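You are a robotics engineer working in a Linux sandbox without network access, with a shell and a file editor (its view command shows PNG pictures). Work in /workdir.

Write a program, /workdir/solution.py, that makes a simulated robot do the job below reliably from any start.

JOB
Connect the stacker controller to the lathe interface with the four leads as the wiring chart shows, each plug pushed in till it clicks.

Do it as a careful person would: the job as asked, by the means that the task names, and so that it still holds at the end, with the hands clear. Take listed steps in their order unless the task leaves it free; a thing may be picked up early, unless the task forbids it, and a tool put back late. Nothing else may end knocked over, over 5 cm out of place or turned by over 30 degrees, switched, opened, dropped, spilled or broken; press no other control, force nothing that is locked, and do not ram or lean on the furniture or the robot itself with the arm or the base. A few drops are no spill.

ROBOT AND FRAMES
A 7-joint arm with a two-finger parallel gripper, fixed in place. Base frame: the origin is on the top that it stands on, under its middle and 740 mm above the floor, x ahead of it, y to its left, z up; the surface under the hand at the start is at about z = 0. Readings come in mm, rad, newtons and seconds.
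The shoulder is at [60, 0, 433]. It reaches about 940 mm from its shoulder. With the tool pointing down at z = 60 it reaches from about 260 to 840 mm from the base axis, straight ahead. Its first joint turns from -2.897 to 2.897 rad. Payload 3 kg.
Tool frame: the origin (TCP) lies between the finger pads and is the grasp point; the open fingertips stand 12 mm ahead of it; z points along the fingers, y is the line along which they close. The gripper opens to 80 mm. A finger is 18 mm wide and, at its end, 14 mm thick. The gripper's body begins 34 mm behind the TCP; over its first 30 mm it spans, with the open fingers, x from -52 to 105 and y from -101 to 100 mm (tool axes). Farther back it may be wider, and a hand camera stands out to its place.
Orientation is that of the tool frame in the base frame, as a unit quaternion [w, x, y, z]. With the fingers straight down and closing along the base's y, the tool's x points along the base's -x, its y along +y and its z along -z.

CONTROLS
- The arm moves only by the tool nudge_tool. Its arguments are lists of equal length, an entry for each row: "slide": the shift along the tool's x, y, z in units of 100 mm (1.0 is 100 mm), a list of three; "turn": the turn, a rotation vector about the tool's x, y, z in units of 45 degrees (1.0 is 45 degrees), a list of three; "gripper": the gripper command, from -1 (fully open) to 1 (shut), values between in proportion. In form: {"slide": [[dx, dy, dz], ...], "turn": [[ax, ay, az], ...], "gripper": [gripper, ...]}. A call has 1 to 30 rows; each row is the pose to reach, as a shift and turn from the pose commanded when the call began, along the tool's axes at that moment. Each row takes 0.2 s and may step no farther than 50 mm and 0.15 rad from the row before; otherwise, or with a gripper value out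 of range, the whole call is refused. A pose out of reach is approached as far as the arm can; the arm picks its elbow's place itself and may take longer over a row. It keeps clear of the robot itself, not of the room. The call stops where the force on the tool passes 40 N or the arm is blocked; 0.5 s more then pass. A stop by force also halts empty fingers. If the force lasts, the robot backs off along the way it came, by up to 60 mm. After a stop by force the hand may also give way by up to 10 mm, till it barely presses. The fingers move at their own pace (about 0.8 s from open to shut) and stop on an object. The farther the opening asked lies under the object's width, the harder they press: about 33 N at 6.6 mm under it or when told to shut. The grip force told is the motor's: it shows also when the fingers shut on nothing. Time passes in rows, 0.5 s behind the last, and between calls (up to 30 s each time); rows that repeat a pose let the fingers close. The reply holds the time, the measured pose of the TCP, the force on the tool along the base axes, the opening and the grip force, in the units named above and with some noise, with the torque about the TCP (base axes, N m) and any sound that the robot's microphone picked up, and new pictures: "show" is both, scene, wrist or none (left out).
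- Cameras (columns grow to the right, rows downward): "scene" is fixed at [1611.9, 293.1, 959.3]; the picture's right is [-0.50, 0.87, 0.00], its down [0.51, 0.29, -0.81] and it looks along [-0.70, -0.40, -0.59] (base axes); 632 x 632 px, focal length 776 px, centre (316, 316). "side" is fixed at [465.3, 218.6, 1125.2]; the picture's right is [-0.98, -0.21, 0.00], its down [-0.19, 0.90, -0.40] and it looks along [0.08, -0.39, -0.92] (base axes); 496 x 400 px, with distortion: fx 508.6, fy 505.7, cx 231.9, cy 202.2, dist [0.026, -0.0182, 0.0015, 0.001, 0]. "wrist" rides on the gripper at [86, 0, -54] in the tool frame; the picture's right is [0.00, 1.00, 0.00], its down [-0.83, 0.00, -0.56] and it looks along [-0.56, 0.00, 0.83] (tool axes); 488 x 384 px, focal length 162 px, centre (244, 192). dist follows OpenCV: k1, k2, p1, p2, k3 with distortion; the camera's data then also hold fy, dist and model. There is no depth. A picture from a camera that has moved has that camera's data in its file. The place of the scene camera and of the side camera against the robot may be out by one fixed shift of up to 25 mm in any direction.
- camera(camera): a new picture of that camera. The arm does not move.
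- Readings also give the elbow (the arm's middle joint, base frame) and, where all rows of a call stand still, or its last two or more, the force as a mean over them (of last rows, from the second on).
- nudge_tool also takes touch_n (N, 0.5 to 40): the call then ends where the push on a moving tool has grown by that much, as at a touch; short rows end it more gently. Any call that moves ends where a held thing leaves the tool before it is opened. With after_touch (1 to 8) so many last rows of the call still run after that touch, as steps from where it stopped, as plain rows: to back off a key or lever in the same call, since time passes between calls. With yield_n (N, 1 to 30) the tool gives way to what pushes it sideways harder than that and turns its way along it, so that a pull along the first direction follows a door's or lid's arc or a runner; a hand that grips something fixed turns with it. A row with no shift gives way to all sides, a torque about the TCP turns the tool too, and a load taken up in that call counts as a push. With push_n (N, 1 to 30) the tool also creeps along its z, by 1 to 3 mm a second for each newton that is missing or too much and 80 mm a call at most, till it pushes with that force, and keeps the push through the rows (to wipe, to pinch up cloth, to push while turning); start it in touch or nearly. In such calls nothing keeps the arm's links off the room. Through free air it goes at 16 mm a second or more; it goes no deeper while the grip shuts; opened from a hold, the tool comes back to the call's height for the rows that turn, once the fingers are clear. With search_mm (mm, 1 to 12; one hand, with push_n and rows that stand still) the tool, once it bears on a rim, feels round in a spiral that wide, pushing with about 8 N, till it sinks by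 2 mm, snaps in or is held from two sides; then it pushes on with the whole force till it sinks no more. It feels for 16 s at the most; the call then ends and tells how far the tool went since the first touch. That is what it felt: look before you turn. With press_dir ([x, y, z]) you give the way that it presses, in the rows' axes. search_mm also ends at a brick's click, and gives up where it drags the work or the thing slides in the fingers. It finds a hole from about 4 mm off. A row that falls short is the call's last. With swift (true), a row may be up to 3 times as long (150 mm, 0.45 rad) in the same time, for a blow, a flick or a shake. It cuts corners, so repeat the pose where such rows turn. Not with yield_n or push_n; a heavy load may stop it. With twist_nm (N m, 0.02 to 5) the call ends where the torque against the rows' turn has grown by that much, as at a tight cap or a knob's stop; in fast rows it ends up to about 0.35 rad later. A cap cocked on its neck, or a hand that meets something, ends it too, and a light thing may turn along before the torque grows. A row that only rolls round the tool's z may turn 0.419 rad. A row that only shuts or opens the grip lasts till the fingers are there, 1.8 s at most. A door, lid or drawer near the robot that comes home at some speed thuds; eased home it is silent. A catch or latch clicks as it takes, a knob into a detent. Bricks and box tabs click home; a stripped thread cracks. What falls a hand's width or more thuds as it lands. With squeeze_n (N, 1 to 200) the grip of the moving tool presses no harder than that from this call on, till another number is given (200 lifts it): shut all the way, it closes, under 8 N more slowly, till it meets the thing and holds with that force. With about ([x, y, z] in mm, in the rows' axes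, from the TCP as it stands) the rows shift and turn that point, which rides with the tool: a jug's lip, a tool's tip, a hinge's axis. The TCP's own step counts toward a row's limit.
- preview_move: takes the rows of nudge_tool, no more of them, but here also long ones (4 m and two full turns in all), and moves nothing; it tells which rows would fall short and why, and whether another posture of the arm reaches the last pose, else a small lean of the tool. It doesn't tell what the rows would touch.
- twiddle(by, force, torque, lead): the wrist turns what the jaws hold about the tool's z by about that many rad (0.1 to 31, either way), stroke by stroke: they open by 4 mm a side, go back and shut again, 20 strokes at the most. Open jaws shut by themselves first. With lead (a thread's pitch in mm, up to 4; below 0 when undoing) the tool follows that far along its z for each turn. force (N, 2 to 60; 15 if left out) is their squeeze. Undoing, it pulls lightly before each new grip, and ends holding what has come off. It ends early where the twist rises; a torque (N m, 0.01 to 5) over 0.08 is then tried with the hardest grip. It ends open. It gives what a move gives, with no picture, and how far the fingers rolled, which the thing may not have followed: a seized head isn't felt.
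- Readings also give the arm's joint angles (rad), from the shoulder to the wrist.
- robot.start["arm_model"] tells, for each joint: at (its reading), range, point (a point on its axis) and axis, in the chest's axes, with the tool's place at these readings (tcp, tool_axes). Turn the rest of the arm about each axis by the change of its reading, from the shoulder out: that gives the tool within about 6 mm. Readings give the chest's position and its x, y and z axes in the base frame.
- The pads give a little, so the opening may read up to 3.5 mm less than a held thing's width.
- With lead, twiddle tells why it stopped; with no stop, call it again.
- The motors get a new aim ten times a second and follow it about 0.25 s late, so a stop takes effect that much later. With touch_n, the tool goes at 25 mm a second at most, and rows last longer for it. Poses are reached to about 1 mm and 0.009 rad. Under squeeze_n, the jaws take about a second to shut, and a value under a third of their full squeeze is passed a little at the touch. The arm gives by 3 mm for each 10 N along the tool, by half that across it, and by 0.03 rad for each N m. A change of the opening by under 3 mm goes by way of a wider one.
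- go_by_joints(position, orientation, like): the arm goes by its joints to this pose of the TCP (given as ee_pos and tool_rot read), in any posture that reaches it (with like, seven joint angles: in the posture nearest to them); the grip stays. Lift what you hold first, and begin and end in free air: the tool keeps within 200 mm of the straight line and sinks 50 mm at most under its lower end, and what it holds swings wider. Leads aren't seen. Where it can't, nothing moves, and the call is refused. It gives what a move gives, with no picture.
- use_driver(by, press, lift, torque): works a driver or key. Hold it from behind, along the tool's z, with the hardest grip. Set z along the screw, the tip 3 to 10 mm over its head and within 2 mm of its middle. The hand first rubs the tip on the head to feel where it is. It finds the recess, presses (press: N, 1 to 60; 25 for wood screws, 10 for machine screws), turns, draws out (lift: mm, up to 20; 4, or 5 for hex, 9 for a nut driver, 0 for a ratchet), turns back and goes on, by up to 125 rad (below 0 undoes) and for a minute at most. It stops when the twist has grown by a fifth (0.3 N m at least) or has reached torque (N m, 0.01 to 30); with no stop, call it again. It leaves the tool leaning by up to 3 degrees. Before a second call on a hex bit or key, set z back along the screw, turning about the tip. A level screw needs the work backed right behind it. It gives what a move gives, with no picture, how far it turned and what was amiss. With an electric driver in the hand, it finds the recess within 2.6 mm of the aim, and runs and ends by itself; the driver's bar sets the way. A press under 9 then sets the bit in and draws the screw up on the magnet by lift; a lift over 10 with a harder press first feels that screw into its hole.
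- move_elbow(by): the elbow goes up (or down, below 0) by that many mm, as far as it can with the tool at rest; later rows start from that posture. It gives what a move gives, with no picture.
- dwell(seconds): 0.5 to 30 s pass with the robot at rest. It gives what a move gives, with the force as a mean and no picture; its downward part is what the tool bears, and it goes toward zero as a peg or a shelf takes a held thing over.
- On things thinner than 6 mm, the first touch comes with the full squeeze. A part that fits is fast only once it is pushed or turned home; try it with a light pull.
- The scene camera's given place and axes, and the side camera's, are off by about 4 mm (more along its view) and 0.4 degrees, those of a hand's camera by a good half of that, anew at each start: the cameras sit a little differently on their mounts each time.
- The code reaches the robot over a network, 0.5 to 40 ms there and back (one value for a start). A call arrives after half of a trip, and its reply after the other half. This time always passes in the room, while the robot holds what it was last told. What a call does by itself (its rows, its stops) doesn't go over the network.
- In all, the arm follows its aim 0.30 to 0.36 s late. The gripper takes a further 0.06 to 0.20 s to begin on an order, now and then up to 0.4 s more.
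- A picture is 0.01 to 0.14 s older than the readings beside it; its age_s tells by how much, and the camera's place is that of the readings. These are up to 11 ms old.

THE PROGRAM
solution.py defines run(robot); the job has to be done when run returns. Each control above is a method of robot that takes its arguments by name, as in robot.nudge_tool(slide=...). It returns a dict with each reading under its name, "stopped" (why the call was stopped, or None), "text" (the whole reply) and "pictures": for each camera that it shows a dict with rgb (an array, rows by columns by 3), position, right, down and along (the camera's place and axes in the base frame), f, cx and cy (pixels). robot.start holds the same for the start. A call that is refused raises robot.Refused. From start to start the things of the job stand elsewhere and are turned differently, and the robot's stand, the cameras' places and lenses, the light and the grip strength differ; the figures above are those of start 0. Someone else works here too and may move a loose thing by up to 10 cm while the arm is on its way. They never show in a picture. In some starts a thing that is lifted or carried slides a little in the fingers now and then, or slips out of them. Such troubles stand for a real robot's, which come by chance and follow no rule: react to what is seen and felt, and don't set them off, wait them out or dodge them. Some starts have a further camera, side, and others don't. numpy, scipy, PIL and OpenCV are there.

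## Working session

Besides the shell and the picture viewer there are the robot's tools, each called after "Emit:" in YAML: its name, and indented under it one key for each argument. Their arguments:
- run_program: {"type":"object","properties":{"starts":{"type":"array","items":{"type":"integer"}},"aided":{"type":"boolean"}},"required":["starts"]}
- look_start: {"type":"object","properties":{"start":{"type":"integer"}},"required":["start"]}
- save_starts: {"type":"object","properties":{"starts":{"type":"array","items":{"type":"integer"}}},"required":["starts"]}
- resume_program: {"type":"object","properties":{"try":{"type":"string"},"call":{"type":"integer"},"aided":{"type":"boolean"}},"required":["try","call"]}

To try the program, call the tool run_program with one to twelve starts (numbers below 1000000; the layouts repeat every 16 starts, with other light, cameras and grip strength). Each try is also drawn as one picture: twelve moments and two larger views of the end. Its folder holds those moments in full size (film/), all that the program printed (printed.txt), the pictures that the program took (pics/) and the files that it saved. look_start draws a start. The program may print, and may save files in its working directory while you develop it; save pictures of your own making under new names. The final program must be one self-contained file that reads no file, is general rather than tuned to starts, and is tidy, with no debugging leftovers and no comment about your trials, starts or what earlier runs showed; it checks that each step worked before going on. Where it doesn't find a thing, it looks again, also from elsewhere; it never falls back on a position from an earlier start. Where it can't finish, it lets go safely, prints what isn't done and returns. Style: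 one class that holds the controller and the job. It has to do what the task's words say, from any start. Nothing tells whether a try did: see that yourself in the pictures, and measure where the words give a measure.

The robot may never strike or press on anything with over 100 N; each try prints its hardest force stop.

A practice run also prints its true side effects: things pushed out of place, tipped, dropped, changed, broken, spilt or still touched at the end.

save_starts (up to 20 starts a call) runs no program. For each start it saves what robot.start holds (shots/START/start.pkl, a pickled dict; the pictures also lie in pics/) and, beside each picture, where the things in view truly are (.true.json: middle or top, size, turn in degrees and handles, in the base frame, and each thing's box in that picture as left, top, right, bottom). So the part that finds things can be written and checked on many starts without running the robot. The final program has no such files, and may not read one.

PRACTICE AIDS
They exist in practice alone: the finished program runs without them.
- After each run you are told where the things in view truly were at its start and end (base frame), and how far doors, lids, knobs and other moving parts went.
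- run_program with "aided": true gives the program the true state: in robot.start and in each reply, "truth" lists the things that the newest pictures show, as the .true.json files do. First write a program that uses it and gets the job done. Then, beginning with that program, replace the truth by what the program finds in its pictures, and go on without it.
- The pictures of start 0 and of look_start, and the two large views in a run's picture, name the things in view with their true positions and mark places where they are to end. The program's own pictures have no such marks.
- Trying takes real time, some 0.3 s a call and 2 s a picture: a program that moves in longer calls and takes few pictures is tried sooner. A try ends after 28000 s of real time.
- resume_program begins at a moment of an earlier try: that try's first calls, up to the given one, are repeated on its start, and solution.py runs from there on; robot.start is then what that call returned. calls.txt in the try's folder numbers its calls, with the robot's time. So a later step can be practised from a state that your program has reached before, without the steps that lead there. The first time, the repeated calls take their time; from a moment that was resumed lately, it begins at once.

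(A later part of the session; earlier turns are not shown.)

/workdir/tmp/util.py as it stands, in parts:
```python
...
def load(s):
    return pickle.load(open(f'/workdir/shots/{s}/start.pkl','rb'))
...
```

View /workdir/tmp/m.png

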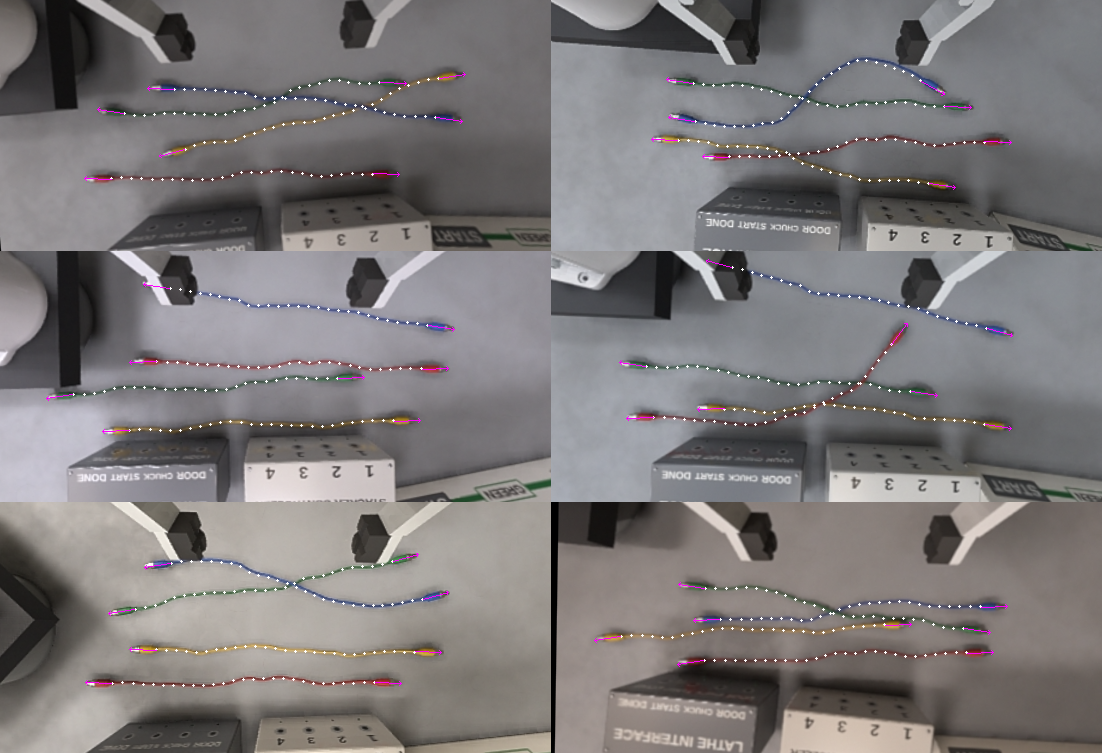

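```bash
cd /workdir && ls && ls src tmp runs && wc -l src/*.py && cat src/a_base.py src/b_box.py
```

```text
pics
runs
shots
solution.py
src
start0
tmp
runs:
002_start0
003_start0
004_start0
005_start0
006_start0
006_start1
006_start10
006_start13
006_start7
006_start8
007_start0
007_start1
007_start10
007_start13
007_start7
007_start8

src:
a_base.py
b_box.py
c_chart.py
d_leads.py

tmp:
col.py
collect.py
env.py
lib.py
m.png
mont.py
o.png
sc0.png
sc1.png
sc2.png
sc3.png
short.py
t_area.py
t_box.py
t_chart.py
t_leads.py
util.py
  134 src/a_base.py
  120 src/b_box.py
   91 src/c_chart.py
  155 src/d_leads.py
  500 total
"""Wires the stacker controller to the lathe interface as the wiring chart shows.

Lengths are in mm, forces in N and angles in rad unless a name says otherwise.
"""
from itertools import permutations
from types import SimpleNamespace as Record

import cv2
import numpy as np
from scipy import ndimage, sparse
from scipy.optimize import least_squares
from scipy.spatial import cKDTree
from scipy.spatial.transform import Rotation

UP = np.array([0.0, 0.0, 1.0])
SHOULDER = np.array([60.0, 0.0, 433.0])

# Hue and full strength of each lead's colour in the log-chroma plane.
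COLOURS = {'red': (np.radians(34), 0.95), 'yellow': (np.radians(81), 1.15),
           'green': (np.radians(162), 0.5), 'blue': (np.radians(-114), 0.76)}


# ---------------------------------------------------------------- geometry

def unit(v):
    return v / np.linalg.norm(v)


def level(angle):
    """The horizontal unit vector with this bearing."""
    return np.array([np.cos(angle), np.sin(angle), 0.0])


def bearing(v):
    return np.arctan2(v[1], v[0])


def wrap(angle):
    return (angle + np.pi) % (2 * np.pi) - np.pi


def at_height(point, z):
    return np.array([point[0], point[1], z])


def tool_axes(heading, lean):
    """Tool frame with its camera side toward heading and the fingers leaning that way."""
    ahead = level(heading)
    x = ahead * np.cos(lean) + UP * np.sin(lean)
    z = ahead * np.sin(lean) - UP * np.cos(lean)
    return np.column_stack([x, np.cross(z, x), z])


def wrist_heading(point, heading):
    """The heading counted on in the way that the wrist can turn to it at this point."""
    middle = bearing(point - SHOULDER) + np.radians(228)
    return middle + wrap(heading - middle)


# ---------------------------------------------------------------- pictures

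def make_view(picture):
    return Record(rgb=picture['rgb'], place=np.array(picture['position'], float),
                  axes=np.column_stack([picture['right'], picture['down'], picture['along']]),
                  f=float(picture['f']), centre=np.array([picture['cx'], picture['cy']]) - 0.5)


def project(view, points):
    """Pixel indices (column, row) of points; those behind the camera land outside."""
    local = (np.asarray(points) - view.place) @ view.axes
    depth = local[..., 2:]
    return np.where(depth > 1, view.centre + view.f * local[..., :2] / np.maximum(depth, 1), -999)


def sample(view, image, points, outside=0.0):
    """The image's values where a 2-D array of points appears in the view."""
    uv = np.clip(project(view, points), -999, 9999).astype(np.float32)
    return cv2.remap(image, uv[..., 0], uv[..., 1], cv2.INTER_LINEAR,
                     borderMode=cv2.BORDER_CONSTANT, borderValue=(outside,) * 4)


def plane_grid(middle, across, down, width, height, step):
    """Points on a rectangle, as rows by columns by 3."""
    a = np.arange(-width / 2, width / 2 + step / 2, step)
    b = np.arange(-height / 2, height / 2 + step / 2, step)
    return middle + a[None, :, None] * across + b[:, None, None] * down


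def chroma(rgb):
    """Log-chroma strength and hue, with each pixel's surroundings taken as neutral."""
    log = np.log(rgb.astype(np.float32) + 12)
    ab = np.dstack([0.866 * (log[..., 0] - log[..., 1]),
                    (log[..., 0] + log[..., 1]) / 2 - log[..., 2]])
    for channel in np.moveaxis(ab, 2, 0):
        usual = cv2.medianBlur(np.clip(channel * 100 + 128.5, 0, 255).astype(np.uint8), 75)
        channel -= (usual.astype(np.float32) - 128) / 100
    return np.hypot(ab[..., 0], ab[..., 1]), np.arctan2(ab[..., 1], ab[..., 0])


def colour_images(rgb):
    """For each lead, how fully each pixel has its colour (0 to about 1)."""
    strength, hue = chroma(rgb)
    images = {}
    for name, (own_hue, full) in COLOURS.items():
        off = np.abs(wrap(hue - own_hue)) / np.radians(17 if name in ('red', 'yellow') else 30)
        images[name] = (strength / full * np.clip(2.5 - 2 * off, 0, 1)).astype(np.float32)
    return images


def find_work_area(view):
    """Middle, lengthwise direction and points of the leads in a far view, or None."""
    grid = plane_grid(4 * UP, level(0), level(np.pi / 2), 2000, 2000, 2.5)
    within = np.linalg.norm(grid, axis=2) < 980
    found = []
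    for image in colour_images(view.rgb).values():
        top = sample(view, image, grid)
        thin = cv2.morphologyEx(top, cv2.MORPH_TOPHAT, np.ones((7, 7), np.uint8))
        broad = cv2.dilate(cv2.erode(top, np.ones((11, 11))), np.ones((21, 21))) > 0.12
        for threshold in (0.25, 0.18, 0.12):
            mask = (thin > threshold) & within & ~broad
            count, labels = cv2.connectedComponents(cv2.dilate(mask.astype(np.uint8), np.ones((9, 9))))
            parts = [grid[mask & (labels == i)] for i in range(1, count)]
            parts = [p for p in parts if len(p) > 150 and 420 < np.linalg.norm(np.ptp(p, axis=0)) < 700]
            if parts:
                found.append(max(parts, key=len))
                break
    middles = np.array([p.mean(axis=0) for p in found])
    found = [p for p, m in zip(found, middles) if (np.linalg.norm(middles - m, axis=1) < 280).sum() > 1]
    if not found:
        return None
    points = np.vstack(found)
    middle = at_height(points.mean(axis=0), 0)
    along = np.linalg.svd(np.vstack([p - p.mean(axis=0) for p in found]), full_matrices=False)[2][0]
    return Record(middle=middle, along=level(bearing(along * np.sign(along @ middle))), points=points)


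# ---------------------------------------------------------------- boxes and sockets

SOCKET_Z, SOCKET_PITCH = 50.0, 50.0
SOCKET_STEPS = np.arange(4) - 1.5
BOX_WIDTH, BOX_DEPTH, BOX_HEIGHT = 226.0, 100.0, 100.0


def log_grey(view):
    return np.log(view.rgb.astype(np.float32).mean(axis=2) + 10)


def box_across(box):
    """The direction in which someone facing the box reads."""
    return level(box.facing + np.pi / 2)


def sockets_of(box):
    return box.middle + SOCKET_STEPS[:, None] * box.pitch * box_across(box)


def socket_scores(view, points, across):
    """How much each point looks like a dark hole in a ring on an upright face."""
    grey = log_grey(view)

    def circle(radius):
        angles = np.arange(8) * np.pi / 4
        return np.sort([sample(view, grey, points + radius * (np.cos(a) * across + np.sin(a) * UP), np.nan)
                        for a in angles], axis=0)

    hole = circle(2.5).mean(axis=0)
    return np.clip(np.nan_to_num(np.minimum(circle(7.5)[1], circle(13.5)[3]) - hole), 0, 0.5)


def find_socket_rows(views, middle, facing):
    """Rows of four sockets on faces turned roughly this way, the clearest first."""
    step, across = 1.5, level(facing + np.pi / 2)
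    grid = plane_grid(at_height(middle, SOCKET_Z), across, level(facing), 960, 600, step)
    angles = np.radians(np.arange(-24, 25, 2))
    best = np.zeros((len(angles),) + grid.shape[:2], np.float32)
    for view in views:
        scores = cv2.dilate(socket_scores(view, grid, across), np.ones((3, 3)))
        for i, angle in enumerate(angles):
            shifts = np.outer(SOCKET_STEPS, [np.sin(angle), -np.cos(angle)]) * SOCKET_PITCH / step
            four = np.sort([ndimage.shift(scores, s.round(), order=0) for s in shifts], axis=0)
            best[i] = np.maximum(best[i], np.sqrt(four[0] * four.mean(axis=0)))
    rows = []
    for _ in range(2):
        i, r, c = np.unravel_index(best.argmax(), best.shape)
        if best[i, r, c] < 0.1:
            break
        rows.append(Record(middle=grid[r, c].copy(), facing=facing + angles[i], pitch=SOCKET_PITCH,
                           score=best[i, r, c]))
        best[:, np.linalg.norm(grid - grid[r, c], axis=2) < BOX_WIDTH - 10] = 0
    return rows


def locate_socket(view, guess, across, reach):
    """The pixel of the socket's middle within reach of the guess, or None."""
    step, half = 0.4, 12.0
    grid = plane_grid(guess, across, -UP, 2 * (half + reach), 2 * (half + reach), step)
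    patch = sample(view, log_grey(view), grid, np.nan)
    if np.isnan(patch).any():
        return None
    radius = np.linalg.norm(plane_grid(0 * UP, across, UP, 2 * half, 2 * half, step), axis=2)
    hole, ring = np.clip(5.4 - radius, 0, 1), np.clip(radius - 5.4, 0, 1) * np.clip(9 - radius, 0, 1)
    kernel = (ring / ring.sum() - hole / hole.sum()).astype(np.float32)
    contrast = ndimage.gaussian_filter(cv2.matchTemplate(patch, kernel, cv2.TM_CCORR), 1)
    r, c = np.unravel_index(contrast.argmax(), contrast.shape)
    if contrast[r, c] < 0.2 or not (0 < r < len(contrast) - 1 and 0 < c < len(contrast) - 1):
        return None

    def peak(a, b, d):
        return (a - d) / (2 * (a - 2 * b + d))

    right = (c + peak(*contrast[r, c - 1:c + 2])) * step - reach
    down = (r + peak(*contrast[r - 1:r + 2, c])) * step - reach
    return project(view, guess + right * across - down * UP)


def remounted(view, mount):
    """The view with the camera shifted and turned, in its own axes, by the mount's error."""
    return Record(**{**vars(view), 'place': view.place + view.axes @ mount[:3],
                     'axes': view.axes @ Rotation.from_rotvec(mount[3:]).as_matrix()})


def fit_boxes(views, boxes):
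    """Fits the boxes' places and the hand camera's mount to the sockets seen in these views."""
    def unpack(x):
        return x[:6], [Record(middle=b[:3], facing=b[3], pitch=b[4]) for b in x[6:].reshape(-1, 5)]

    def misses(x):
        mount, fitted = unpack(x)
        cameras = [remounted(view, mount) for view in views]
        holes = [sockets_of(box) for box in fitted]
        off = [(project(cameras[v], holes[b][k]) - pixel) / 0.3 for v, b, k, pixel in seen]
        priors = [mount[:3] / 5, mount[3:] / 0.008, [(box.middle[2] - SOCKET_Z) / 0.5 for box in fitted],
                  [(box.pitch - SOCKET_PITCH) / 0.2 for box in fitted]]
        return np.concatenate(off + priors)

    x = np.concatenate([np.zeros(6)] + [[*box.middle, box.facing, box.pitch] for box in boxes])
    for reach in (14.0, 6.0, 3.2):
        mount, fitted = unpack(x)
        seen = []
        for v, view in enumerate(views):
            camera = remounted(view, mount)
            for b, box in enumerate(fitted):
                for k, hole in enumerate(sockets_of(box)):
                    sight = camera.place - hole
                    if np.linalg.norm(sight) < 260 and unit(sight) @ level(box.facing) > 0.4:
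                        pixel = locate_socket(camera, hole, box_across(box), reach)
                        if pixel is not None:
                            seen.append((v, b, k, pixel))
        if any(sum(s[1] == b for s in seen) < 6 for b in range(len(boxes))):
            return None
        x = least_squares(misses, x, loss='soft_l1', x_scale='jac').x
    mount, fitted = unpack(x)
    spread = np.median(np.linalg.norm(misses(x)[:2 * len(seen)].reshape(-1, 2), axis=1)) * 0.3
    return Record(mount=mount, boxes=fitted, spread=spread, count=len(seen))
```

```bash
cd /workdir && cat src/c_chart.py src/d_leads.py
```

```text
# ---------------------------------------------------------------- the wiring chart

CHART_WIDTH, CHART_LENGTH, CHART_LEAN = 420.0, 297.0, np.radians(26)
CHART_ROWS = (184.0, 136.0, 88.0, 40.0)
CHART_BARS = (-102.0, -78.0, -54.0, 46.0, 64.0, 82.0)
CHART_GAPS = (-122.0, -24.0, 14.0, 104.0)
CHART_WORD = 143.0
LABEL_RISE = 27.0


def chart_axes(facing):
    """The directions to the right and up along the leaning card."""
    return level(facing + np.pi / 2), UP * np.cos(CHART_LEAN) - level(facing) * np.sin(CHART_LEAN)


def find_chart(view, near, facing):
    """The foot and bearing of a card with four coloured bars, or None."""
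    colour = np.minimum(np.max(list(colour_images(view.rgb).values()), axis=0) / 0.7, 1)

    def search(middle, size, step, angles, image):
        feet = plane_grid(middle, level(0), level(np.pi / 2), size, size, step)
        best = Record(score=-1)
        for angle in angles:
            right, up = chart_axes(angle)

            def mean(places, heights):
                return np.mean([sample(view, image, feet + a * right + b * up)
                                for a in places for b in heights], axis=0)

            rows = [mean(CHART_BARS, [b]) - mean(CHART_GAPS, [b]) - mean((-78, 64), (b - 16, b + 16))
                    for b in CHART_ROWS]
            scores = (np.min(rows, axis=0) + np.mean(rows, axis=0)) / 2
            if scores.max() > best.score:
                best = Record(score=scores.max(), facing=angle, foot=feet.reshape(-1, 3)[scores.argmax()])
        return best

    rough = search(at_height(near, 0), 1300, 8, facing + np.radians(np.arange(-40, 41, 5)),
                   cv2.GaussianBlur(colour, (0, 0), 1))
    chart = search(rough.foot, 50, 1.5, rough.facing + np.radians(np.arange(-5, 5.1, 0.5)), colour)
    return chart if chart.score > 0.4 else None


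def word_picture(patch):
    """Light writing on a dark ground, cut to its outline and brought to one size."""
    if np.isnan(patch).any():
        return None
    ink = cv2.morphologyEx(cv2.GaussianBlur(patch, (0, 0), 1), cv2.MORPH_TOPHAT, np.ones((25, 25)))

    def extent(profile, share):
        inked = np.flatnonzero(profile > profile.min() + share * np.ptp(profile))
        return slice(inked[0], inked[-1] + 1)

    rows = extent(ink.mean(axis=1), 0.4)
    word = cv2.resize(ink[rows, extent(ink[rows].mean(axis=0), 0.25)], (72, 20), interpolation=cv2.INTER_AREA)
    word = cv2.GaussianBlur(word, (0, 0), 1.3) - cv2.GaussianBlur(word, (0, 0), 6)
    return unit(word - word.mean())


def word_likeness(first, second):
    if first is None or second is None:
        return 0.0
    return float(cv2.matchTemplate(np.pad(first, ((1, 1), (3, 3))), second, cv2.TM_CCORR).max())


def socket_words(view, box):
    """The word above each socket of the box."""
    grey = np.exp(log_grey(view))
    return [word_picture(sample(view, grey, plane_grid(hole + LABEL_RISE * UP, box_across(box), -UP,
                                                       49, 20, 0.25), np.nan))
            for hole in sockets_of(box)]


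def chart_rows(view, chart):
    """For each row of the chart, how strongly its bar has each colour, and its word."""
    right, up = chart_axes(chart.facing)
    images, grey = colour_images(view.rgb), np.exp(log_grey(view))
    colours, words = [], []
    for b in CHART_ROWS:
        bar = np.array([[chart.foot + a * right + b * up for a in CHART_BARS]])
        colours.append([sample(view, image, bar).mean() for image in images.values()])
        plate = plane_grid(chart.foot + CHART_WORD * right + b * up, right, -up, 90, 28, 0.45)
        words.append(word_picture(sample(view, grey, plate, np.nan)))
    return np.array(colours), words


def best_pairing(scores):
    """The column for each row that gives the highest sum, and its lead over the next best."""
    ranked = sorted(permutations(range(4)), key=lambda order: -scores[range(4), order].sum())
    return ranked[0], scores[range(4), ranked[0]].sum() - scores[range(4), ranked[1]].sum()


# ---------------------------------------------------------------- plugs and leads

# Places along a plug, counted from where its cable enters.
TAPER_END, COLOUR_END, COLLAR_END, PLUG_LENGTH = 10.0, 32.0, 41.0, 53.0
PLUG_RADIUS, TAIL_RADIUS, CABLE_RADIUS = 7.0, 3.3, 2.25
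CABLE_LENGTH = 520.0
MAP_STEP = 2.0


def plug_radius(along):
    return np.interp(along, [0, TAPER_END], [TAIL_RADIUS, PLUG_RADIUS])


def plug_template(angle):
    """Weights that give about 1 on a plug's coloured part lying at this angle in a map."""
    grid = plane_grid(0 * UP, level(0), level(np.pi / 2), 64, 64, MAP_STEP)
    along, aside = grid @ level(angle) + 18, np.abs(grid @ level(angle + np.pi / 2))
    edge = aside - plug_radius(along)
    parts = [(1.0, (along > 3) & (along < 31) & (edge < -0.5)),
             (-0.6, (along > -8) & (along < 31) & (edge > 3) & (aside < 15)),
             (-0.6, (along > 36) & (along < 48) & (aside < 8)),
             (0.25, (along > -12) & (along < 0) & (aside < 3))]
    return sum(weight * part / part.sum() for weight, part in parts).astype(np.float32)


PLUG_ANGLES = np.radians(np.arange(0, 360, 7.5))
PLUG_TEMPLATES = [plug_template(angle) for angle in PLUG_ANGLES]


def find_plugs(top, grid):
    """Plugs in one colour's map of the table, as rear end, direction and score."""
    top = np.minimum(top / 0.75, 1)
    thick = cv2.GaussianBlur(top, (0, 0), 4.5 / MAP_STEP)
    padded = np.pad(top, 24)
    turn = bearing(grid[0, 1] - grid[0, 0])
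    plugs = []
    for _ in range(8):
        r, c = np.unravel_index(thick.argmax(), thick.shape)
        if thick[r, c] < 0.45:
            break
        scores = np.array([cv2.matchTemplate(padded[r:r + 49, c:c + 49], template, cv2.TM_CCORR)
                           for template in PLUG_TEMPLATES])
        i, dr, dc = np.unravel_index(scores.argmax(), scores.shape)
        middle = grid[np.clip(r + dr - 8, 0, len(grid) - 1), np.clip(c + dc - 8, 0, grid.shape[1] - 1)]
        axis = level(PLUG_ANGLES[i] + turn)
        if scores.max() > 0.62:
            plugs.append(Record(rear=middle - 18 * axis, axis=axis, score=scores.max()))
        cv2.circle(thick, (int(c), int(r)), int(18 / MAP_STEP), 0, -1)
    return plugs


def plug_middle(plug):
    return plug.rear + 18 * plug.axis


def distinct(plugs):
    """The plugs without second sightings of the same one, the clearest first."""
    kept = []
    for plug in sorted(plugs, key=lambda p: -p.score):
        if all(np.linalg.norm(plug_middle(plug) - plug_middle(other)) > 24 for other in kept):
            kept.append(plug)
    return kept


def outline_points(plug, eye):
    """Points on the outline of a plug's coloured part as seen from the eye, and their outward steps."""
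    sight = eye - plug_middle(plug)
    toward = unit(sight - (sight @ plug.axis) * plug.axis)
    aside = np.cross(plug.axis, toward)
    along = np.r_[2.5:8.6:1.5, 12:29.1:1.5]
    sides = [(plug.rear + s * plug.axis + sign * plug_radius(s) * aside, sign * aside)
             for s in along for sign in (1, -1)]
    front = [(plug.rear + COLOUR_END * plug.axis + PLUG_RADIUS * (np.cos(a) * toward + np.sin(a) * aside),
              plug.axis) for a in np.radians(np.linspace(-50, 50, 11))]
    return np.array(sides + front).transpose(1, 0, 2)


def tint_image(view, colour):
    """The colour's share of each pixel, in proportion to how much of the pixel it covers."""
    rgb = view.rgb.astype(np.float32)
    hue = COLOURS[colour][0]
    return (0.866 * (rgb[..., 0] - rgb[..., 1]) * np.cos(hue)
            + ((rgb[..., 0] + rgb[..., 1]) / 2 - rgb[..., 2]) * np.sin(hue)).astype(np.float32)


def fit_plug(views, colour, guess, slack):
    """Fits a plug to its colour's outline. Slack holds how far it may be from the guess:
    along, aside and up in mm, and in yaw and pitch. Returns None where the outline isn't there."""
    aside = unit(np.cross(UP, guess.axis))
    frame = np.array([guess.axis, aside, np.cross(guess.axis, aside)])
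    tints = [tint_image(view, colour) for view in views]

    def moved(x):
        axis = unit(np.array([1, x[3], x[4]]) @ frame)
        return Record(rear=plug_middle(guess) + x[:3] @ frame - 18 * axis, axis=axis)

    def edges(view, tint, plug, reach):
        points, steps = outline_points(plug, view.place)
        offsets = np.arange(-reach, reach + 0.01, 0.1)
        profile = sample(view, tint, points[:, None] + offsets[:, None] * steps[:, None])
        fall = -ndimage.gaussian_filter1d(profile, 5, axis=1, order=1, mode='nearest')
        index = fall.argmax(axis=1)
        good = (fall.max(axis=1) > max(0.25 * np.median(fall.max(axis=1)), 0.2)) & (abs(offsets[index]) < reach - 0.5)
        pixels = project(view, points + offsets[index, None] * steps)
        normals = project(view, points + steps) - project(view, points)
        return pixels, normals / np.linalg.norm(normals, axis=1, keepdims=True) * good[:, None]

    def misses(x):
        off = [((project(view, outline_points(moved(x), view.place)[0]) - pixels) * normals).sum(axis=1) / 0.4
               for view, (pixels, normals) in zip(views, seen)]
        return np.concatenate(off + [x / np.asarray(slack)])

    x = np.zeros(5)
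    for reach in (6.0, 4.0, 2.5):
        seen = [edges(view, tint, moved(x), reach) for view, tint in zip(views, tints)]
        x = least_squares(misses, x, loss='cauchy', x_scale=slack).x
    agrees = (np.abs(misses(x)[:-5]) < 2.5) & np.concatenate([normals.any(axis=1) for _, normals in seen])
    plug = moved(x)
    plug.score = agrees.mean()
    return plug if plug.score > 0.55 else None


def trace_cable(top, grid, start, end):
    """The cable's line in its colour's map from start to end, or as far as it shows with no end."""
    rows, columns = top.shape
    cost = 1 / (0.02 + np.minimum(cv2.GaussianBlur(top, (0, 0), 0.8) / 0.45, 1) ** 2)
    cost, index = cost.ravel(), np.arange(top.size).reshape(rows, columns)
    pairs = [(index[:, :-1], index[:, 1:], 1), (index[:-1], index[1:], 1),
             (index[:-1, :-1], index[1:, 1:], 1.41), (index[:-1, 1:], index[1:, :-1], 1.41)]
    a, b = (np.concatenate([pair[i].ravel() for pair in pairs]) for i in (0, 1))
    length = np.concatenate([np.full(pair[0].size, pair[2]) for pair in pairs])
    graph = sparse.csr_matrix(((cost[a] + cost[b]) / 2 * length, (a, b)), shape=(top.size,) * 2)
    points = grid.reshape(-1, 3)

    def nearest(point):
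        return np.linalg.norm(points[:, :2] - point[:2], axis=1).argmin()

    total, before = sparse.csgraph.dijkstra(graph, False, nearest(start), return_predecessors=True)
    if end is None:
        away = np.linalg.norm(points - start, axis=1)
        node = np.where(top.ravel() > 0.3, away - 0.1 * MAP_STEP * total, -np.inf).argmax()
    else:
        node = nearest(end)
    path = []
    while node >= 0:
        path.append(points[node])
        node = before[node]
    return ndimage.gaussian_filter1d(np.array(path[::-1]), 2, axis=0, mode='nearest')


def resample(line, count):
    run = np.r_[0, np.cumsum(np.linalg.norm(np.diff(line, axis=0), axis=1))]
    return np.column_stack([np.interp(np.linspace(0, run[-1], count), run, c) for c in line.T])
```

```bash
cd /workdir && cat tmp/collect.py tmp/lib.py tmp/util.py tmp/env.py tmp/mont.py
```

```text
import pickle, time
class Arm:
    def __init__(s,robot):
        s.r=robot; s.o=robot.start; s.p=np.array(s.o['ee_pos']); q=s.o['tool_rot']; s.R=Rotation.from_quat(q[1:]+q[:1]).as_matrix()
        s.h=wrist_heading(s.p,bearing(s.R[:,0])); s.l=0.; s.g=-1; s.pics=[]
    def go(s,p,h,l):
        h=wrist_heading(p,h)
        n=int(max(np.linalg.norm(p-s.p)/40,np.hypot(h-s.h,l-s.l)/.13))+1
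        poses=[(s.p+(p-s.p)*f,tool_axes(s.h+(h-s.h)*f,s.l+(l-s.l)*f)) for f in np.arange(1,n+1)/n]
        poses+=poses[-1:]*2
        while poses:
            part,poses=poses[:22],poses[22:]
            o=s.r.nudge_tool(slide=[(s.R.T@(a-s.p)/100).tolist() for a,b in part],turn=[(Rotation.from_matrix(s.R.T@b).as_rotvec()/(np.pi/4)).tolist() for a,b in part],gripper=[s.g]*len(part))
            s.p,s.R=part[-1]
            if o['stopped']: print('STOP',o['text']); raise SystemExit
        s.h,s.l=h,l
        c=s.r.camera(camera='wrist'); o['pictures']=c['pictures']; s.pics.append(o); print(c['text'][:200]) if len(s.pics)==1 else 0
        print(p.round(),round(np.degrees(h)),o['ee_pos'],o['joint angles'])
def run(robot):
    a=Arm(robot); t=time.time()
    w=find_work_area(make_view(robot.start['pictures']['scene']))
    n=np.cross(UP,w.along); edge=np.percentile((w.points-w.middle)@n,2)
    hb=bearing(-n); r=np.radians
    a.go(w.middle+n*60+UP*300,hb,r(34))
    m=w.middle+n*edge
    a.go(m+w.along*100+n*90+UP*140,hb,r(42))
    a.go(m-w.along*100+n*90+UP*140,hb,r(42))
    a.go(m-w.along*100+n*90+UP*140,hb-r(50),r(30))
    a.go(m+w.along*50+n*90+UP*140,hb+r(50),r(30))
    a.go(w.middle+w.along*180+n*60+UP*200,hb,r(34))
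    a.go(w.middle-w.along*130+n*40+UP*200,hb,r(34))
    a.go(m+n*40+UP*140,hb+np.pi,0)
    a.g=.4
    a.go(m+n*40+w.along*80+UP*140,hb+np.pi,0)
    pickle.dump(a.pics,open('pics.pkl','wb'))
    print('real',time.time()-t)
import numpy as np, cv2, pickle
from scipy.spatial.transform import Rotation as Rot
def qmat(q): return Rot.from_quat([q[1],q[2],q[3],q[0]]).as_matrix()
def mquat(R):
    q=Rot.from_matrix(R).as_quat(); return [float(q[3]),float(q[0]),float(q[1]),float(q[2])]
def frame(heading,tilt):
    """tool x toward heading (deg), tool z down leaning by tilt (deg) toward heading"""
    h=np.radians(heading); t=np.radians(tilt)
    f=np.array([np.cos(h),np.sin(h),0]); u=np.array([0,0,1.])
    z=f*np.sin(t)-u*np.cos(t); x=f*np.cos(t)+u*np.sin(t)
    return np.column_stack([x,np.cross(z,x),z])
class Arm:
    def __init__(s,robot):
        s.r=robot; s.take(robot.start); s.p=s.mp.copy(); s.R=s.mR.copy(); s.g=-1 if robot.start['opening']>60 else 1; s.log=[]
    def take(s,o):
        s.o=o; s.mp=np.array(o['ee_pos'],float); s.mR=qmat(o['tool_rot'])
    def rows(s,p,R,step=40,ang=0.13):
        d=s.R.T@(np.array(p,float)-s.p); w=Rot.from_matrix(s.R.T@R).as_rotvec()
        n=max(1,int(np.ceil(max(np.linalg.norm(d)/step,np.linalg.norm(w)/ang))))
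        return d,w,n
    def go(s,p,R=None,g=None,step=40,hold=0,quiet=False,**kw):
        R=s.R if R is None else R
        if g is not None: s.g=g
        while True:
            d,w,n=s.rows(p,R,step)
            m=min(n,30-hold)
            fr=[(i+1)/n for i in range(m)]+[m/n]*hold
            o=s.r.nudge_tool(slide=[(d*f/100).tolist() for f in fr],turn=[(w*f/(np.pi/4)).tolist() for f in fr],gripper=[s.g]*len(fr),**kw)
            s.take(o)
            s.p=s.p+s.R@d*m/n; s.R=s.R@Rot.from_rotvec(w*m/n).as_matrix()
            if not quiet: print('go',np.round(p,1),'->',o['text'].replace('\n',' | ').split('| elbow')[0], '| STOP',o['stopped'])
            if o['stopped'] or np.linalg.norm(s.mp-s.p)>8:
                print('FULL',o['text'])
                s.p=s.mp.copy(); s.R=s.mR.copy(); return o
            if m==n: return o
    def joints(s,p,R,like=None):
        kw={} if like is None else {'like':[float(a) for a in like]}
        o=s.r.go_by_joints(position=[float(a) for a in p],orientation=mquat(R),**kw)
        print('joints',o['text'].replace('\n',' | '))
        s.take(o); s.p=s.mp.copy(); s.R=s.mR.copy(); return o
    def pic(s,name,cam='wrist'):
        o=s.r.camera(camera=cam); pickle.dump(o,open(name+'.pkl','wb')); return o['pictures'][cam]
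import pickle,json,numpy as np,cv2
def load(s):
    return pickle.load(open(f'/workdir/shots/{s}/start.pkl','rb'))
def truth(s):
    out={}
    for c in ['scene','side','wrist']:
        try: t=json.load(open(f'/workdir/shots/{s}/pics/000_{c}.true.json'))
        except: continue
        for th in t['things']:
            out[(th['name'],tuple(th['centre']))]=th
    return list(out.values())
def proj(p,P):
    P=np.asarray(P,float); d=P-p['position']
    z=d@p['along']; x=d@p['right']/z; y=d@p['down']/z
    if p.get('dist') is not None:
        k1,k2,p1,p2,k3=p['dist']; r2=x*x+y*y; g=1+k1*r2+k2*r2*r2+k3*r2**3
        x,y=x*g+2*p1*x*y+p2*(r2+2*x*x), y*g+p1*(r2+2*y*y)+2*p2*x*y
    return np.stack([p['cx']+p['f']*x,p['cy']+p.get('fy',p['f'])*y],-1)
def ortho(p,z=0,x0=-300,x1=1000,y0=-750,y1=900,res=2):
    xs=np.arange(x0,x1,res); ys=np.arange(y1,y0,-res)
    X,Y=np.meshgrid(xs,ys)
    uv=proj(p,np.stack([X,Y,np.full_like(X,z)],-1)).astype(np.float32)
    return cv2.remap(p['rgb'],uv[...,0]-.5,uv[...,1]-.5,cv2.INTER_LINEAR)
def pk(f,c='wrist'): return pickle.load(open(f,'rb'))['pictures'][c]
def plane(p,o,ex,ey,w,h,res):
    xs=(np.arange(int(w/res))+.5)*res; ys=(np.arange(int(h/res))+.5)*res
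    X,Y=np.meshgrid(xs,ys)
    P=np.asarray(o,float)+X[...,None]*np.asarray(ex,float)+Y[...,None]*np.asarray(ey,float)
    uv=proj(p,P).astype(np.float32)
    return cv2.remap(p['rgb'],uv[...,0]-.5,uv[...,1]-.5,cv2.INTER_CUBIC)
def ray(p,u,v):
    d=p['along']+p['right']*(u-p['cx'])/p['f']+p['down']*(v-p['cy'])/p['f']; return d/np.linalg.norm(d)
def tri(obs):
    A=np.zeros((3,3)); b=np.zeros(3)
    for p,u,v in obs:
        d=ray(p,u,v); M=np.eye(3)-np.outer(d,d); A+=M; b+=M@p['position']
    return np.linalg.solve(A,b)
import sys,pickle,time,glob,json,re; sys.path[:0]=['/workdir/tmp']
from util import load,truth,pk
exec(''.join(open(f).read() for f in sorted(glob.glob('/workdir/src/[a-z]_*.py'))))
np.set_printoptions(suppress=True,precision=2,linewidth=200,legacy='1.25')
import sys,cv2,numpy as np
out=sys.argv[1]; k=float(sys.argv[2]); cols=int(sys.argv[3]); fs=sys.argv[4:]
ims=[]
for f in fs:
    crop=None
    if '@' in f: f,c=f.split('@'); crop=list(map(int,c.split(',')))
    im=cv2.imread(f)
    if crop: im=im[crop[1]:crop[3],crop[0]:crop[2]]
    im=cv2.resize(im,None,fx=k,fy=k,interpolation=cv2.INTER_CUBIC if k>1 else cv2.INTER_AREA)
    cv2.putText(im,f.split('/')[-1],(3,14),0,.5,(0,255,255),1); ims.append(im)
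h=max(i.shape[0] for i in ims); w=max(i.shape[1] for i in ims)
rows=-(-len(ims)//cols); c=np.zeros((rows*h,cols*w,3),np.uint8)
for n,i in enumerate(ims): c[n//cols*h:n//cols*h+i.shape[0],n%cols*w:n%cols*w+i.shape[1]]=i
cv2.imwrite(out,c)
```

View /workdir/start0/pics/000_scene.png

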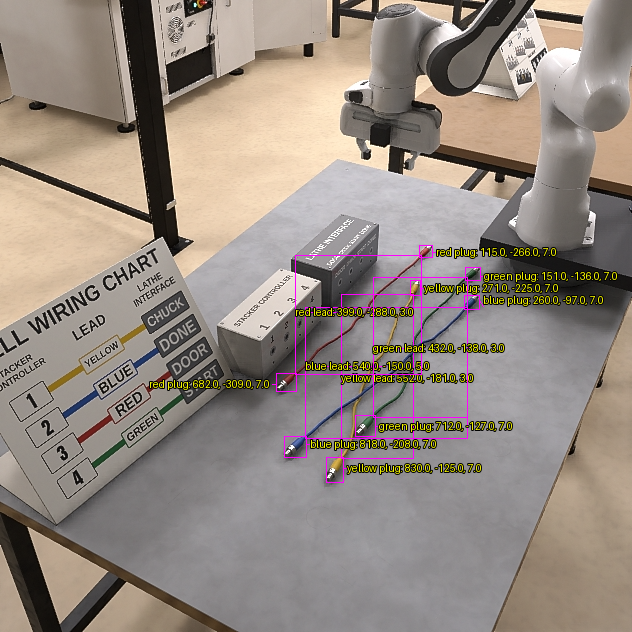

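```bash
cd /workdir && cat tmp/t_leads.py; cat tmp/t_box.py; cat runs/003_start0/calls.txt | cut -c1-220; ls runs/003_start0; python3 -c "
import json;t=json.load(open('shots/0/pics/000_scene.true.json'));print(json.dumps(t)[:3000])"
```

```text
exec(open('tmp/env.py').read())
outs=[]
for s in (0,1,7,8,10,13):
    P=pickle.load(open(f'runs/007_start{s}/pics.pkl','rb')); V=[make_view(p['pictures']['wrist']) for p in P]
    w=find_work_area(V[0]); n=np.cross(UP,w.along)
    grid=plane_grid(w.middle+7*UP,w.along,n,1100,500,MAP_STEP); t=time.time()
    tops=[{c:sample(v,im,grid) for c,im in colour_images(v.rgb).items()} for v in (V[0],V[5],V[6])]
    T=[x for x in truth(s) if 'plug' in x['name']]; vis=sample(V[0],V[0].rgb,grid); line=f'{s} '
    for c in COLOURS:
        pl=distinct([p for tp in tops for p in find_plugs(tp[c],grid)])
        for p in pl:
            m=p.rear+26.5*p.axis
            e=min(np.linalg.norm(m-x['centre']) for x in T if x['name'].startswith(c))
            line+=f' {c[0]}:{p.score:.2f}/{e:.0f}'
        px=lambda q:(int(((q-grid[0,0])@w.along)/2),int(((q-grid[0,0])@n)/2))
        pl=[p for p in pl if min(np.linalg.norm(p.rear+26.5*p.axis-x['centre']) for x in T if x['name'].startswith(c))<20]
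        L=trace_cable(np.max([tp[c] for tp in tops],0),grid,pl[0].rear,pl[1].rear if len(pl)>1 else None)
        line+=f' L{np.linalg.norm(np.diff(L,axis=0),axis=1).sum():.0f} |'
        for q in resample(L,27): cv2.circle(vis,px(q),1,(255,255,255),-1)
        for p in pl: cv2.arrowedLine(vis,px(p.rear),px(p.rear+53*p.axis),(255,0,255),1)
    print(line,round(time.time()-t,1)); outs.append(vis[::-1])
cv2.imwrite('tmp/m.png',np.vstack([np.hstack(outs[:2]),np.hstack(outs[2:4]),np.hstack(outs[4:])])[:,:,::-1])
import sys,pickle,time; sys.path[:0]=['tmp']
from util import load
exec(open('src/a_base.py').read()+open('src/b_box.py').read())
np.set_printoptions(suppress=True,precision=2,linewidth=200)
for s in (0,1,7,8,10,13):
    P=pickle.load(open(f'runs/007_start{s}/pics.pkl','rb')); V=[make_view(p['pictures']['wrist']) for p in P]
    w=find_work_area(V[0]); n=np.cross(UP,w.along)
    for idx in ([0],[5,6],[1,2]):
        t=time.time(); rows=find_socket_rows([V[i] for i in idx],w.middle-n*150,bearing(n))
        print(s,idx,[(r.middle[:2].round(),round(np.degrees(r.facing)),round(float(r.score),2)) for r in rows],round(time.time()-t,1))
    t=time.time(); f=fit_boxes(V,rows)
    if f: print('   fit',f.mount[:3],np.degrees(f.mount[3:]),round(f.spread,2),f.count,[(b.middle,round(np.degrees(b.facing),1),round(b.pitch,2)) for b in f.boxes],round(time.time()-t,1))
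1 2.1 s nudge_tool
2 2.1 s camera
3 3.5 s nudge_tool
4 5.5 s nudge_tool
5 6.7 s nudge_tool
6 6.7 s camera
7 8.5 s nudge_tool
8 8.6 s camera
9 9.6 s nudge_tool
10 9.6 s camera
11 13.1 s nudge_tool
12 13.1 s camera
13 13.1 s camera
14 14.5 s nudge_tool
15 14.5 s camera
16 16.6 s nudge_tool
17 16.6 s camera
18 24.5 s nudge_tool
19 24.5 s camera
20 26.7 s nudge_tool
21 27.8 s nudge_tool
22 27.8 s camera
23 27.8 s camera
a0.pkl
a1.pkl
a2.pkl
a3.pkl
a4.pkl
a5.pkl
a6.pkl
a7.pkl
a8.pkl
calls.txt
film
film.png
pics
printed.txt
s4.pkl
s8.pkl
solution.py
{"time_s": 0.0, "things": [{"name": "yellow lead", "centre": [552.0, -181.0, 3.0], "corners": [[296.0, -220.0, 7.0], [804.0, -127.0, 7.0], [804.0, -127.0, 7.0], [296.0, -220.0, 7.0]], "top_z": 7.0, "box": [341, 294, 413, 458]}, {"name": "yellow plug", "centre": [830.0, -125.0, 7.0], "size": [14.0, 14.0, 53.0], "yaw": -86.0, "tilt": 90, "foot_top_z": [0.0, 14.0], "box": [326, 457, 343, 482]}, {"name": "yellow plug", "centre": [271.0, -225.0, 7.0], "size": [14.0, 14.0, 53.0], "yaw": -80.0, "tilt": 90, "foot_top_z": [0.0, 14.0], "box": [410, 280, 420, 295]}, {"name": "blue lead", "centre": [540.0, -150.0, 5.0], "corners": [[793.0, -205.0, 7.0], [793.0, -205.0, 7.0], [286.0, -100.0, 7.0], [286.0, -100.0, 7.0]], "top_z": 8.0, "box": [305, 307, 467, 438]}, {"name": "blue plug", "centre": [818.0, -208.0, 7.0], "size": [14.0, 14.0, 53.0], "yaw": -95.0, "tilt": 90, "foot_top_z": [0.0, 14.0], "box": [284, 436, 306, 457]}, {"name": "blue plug", "centre": [260.0, -97.0, 7.0], "size": [14.0, 14.0, 53.0], "yaw": -96.0, "tilt": 90, "foot_top_z": [0.0, 14.0], "box": [464, 295, 479, 309]}, {"name": "red lead", "centre": [399.0, -288.0, 3.0], "corners": [[657.0, -307.0, 7.0], [657.0, -307.0, 7.0], [140.0, -268.0, 7.0], [140.0, -268.0, 7.0]], "top_z":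 7.0, "box": [295, 255, 421, 374]}, {"name": "red plug", "centre": [682.0, -309.0, 7.0], "size": [14.0, 14.0, 53.0], "yaw": -93.0, "tilt": 90, "foot_top_z": [0.0, 14.0], "box": [276, 373, 296, 391]}, {"name": "red plug", "centre": [115.0, -266.0, 7.0], "size": [14.0, 14.0, 53.0], "yaw": -93.0, "tilt": 90, "foot_top_z": [0.0, 14.0], "box": [419, 245, 432, 257]}, {"name": "green lead", "centre": [432.0, -138.0, 3.0], "corners": [[176.0, -140.0, 7.0], [687.0, -125.0, 7.0], [687.0, -125.0, 7.0], [176.0, -140.0, 7.0]], "top_z": 7.0, "box": [373, 277, 467, 417]}, {"name": "green plug", "centre": [712.0, -127.0, 7.0], "size": [14.0, 14.0, 53.0], "yaw": -95.0, "tilt": 90, "foot_top_z": [0.0, 14.0], "box": [355, 415, 375, 436]}, {"name": "green plug", "centre": [151.0, -136.0, 7.0], "size": [14.0, 14.0, 53.0], "yaw": -101.0, "tilt": 90, "foot_top_z": [0.0, 14.0], "box": [465, 267, 480, 280]}]}
```

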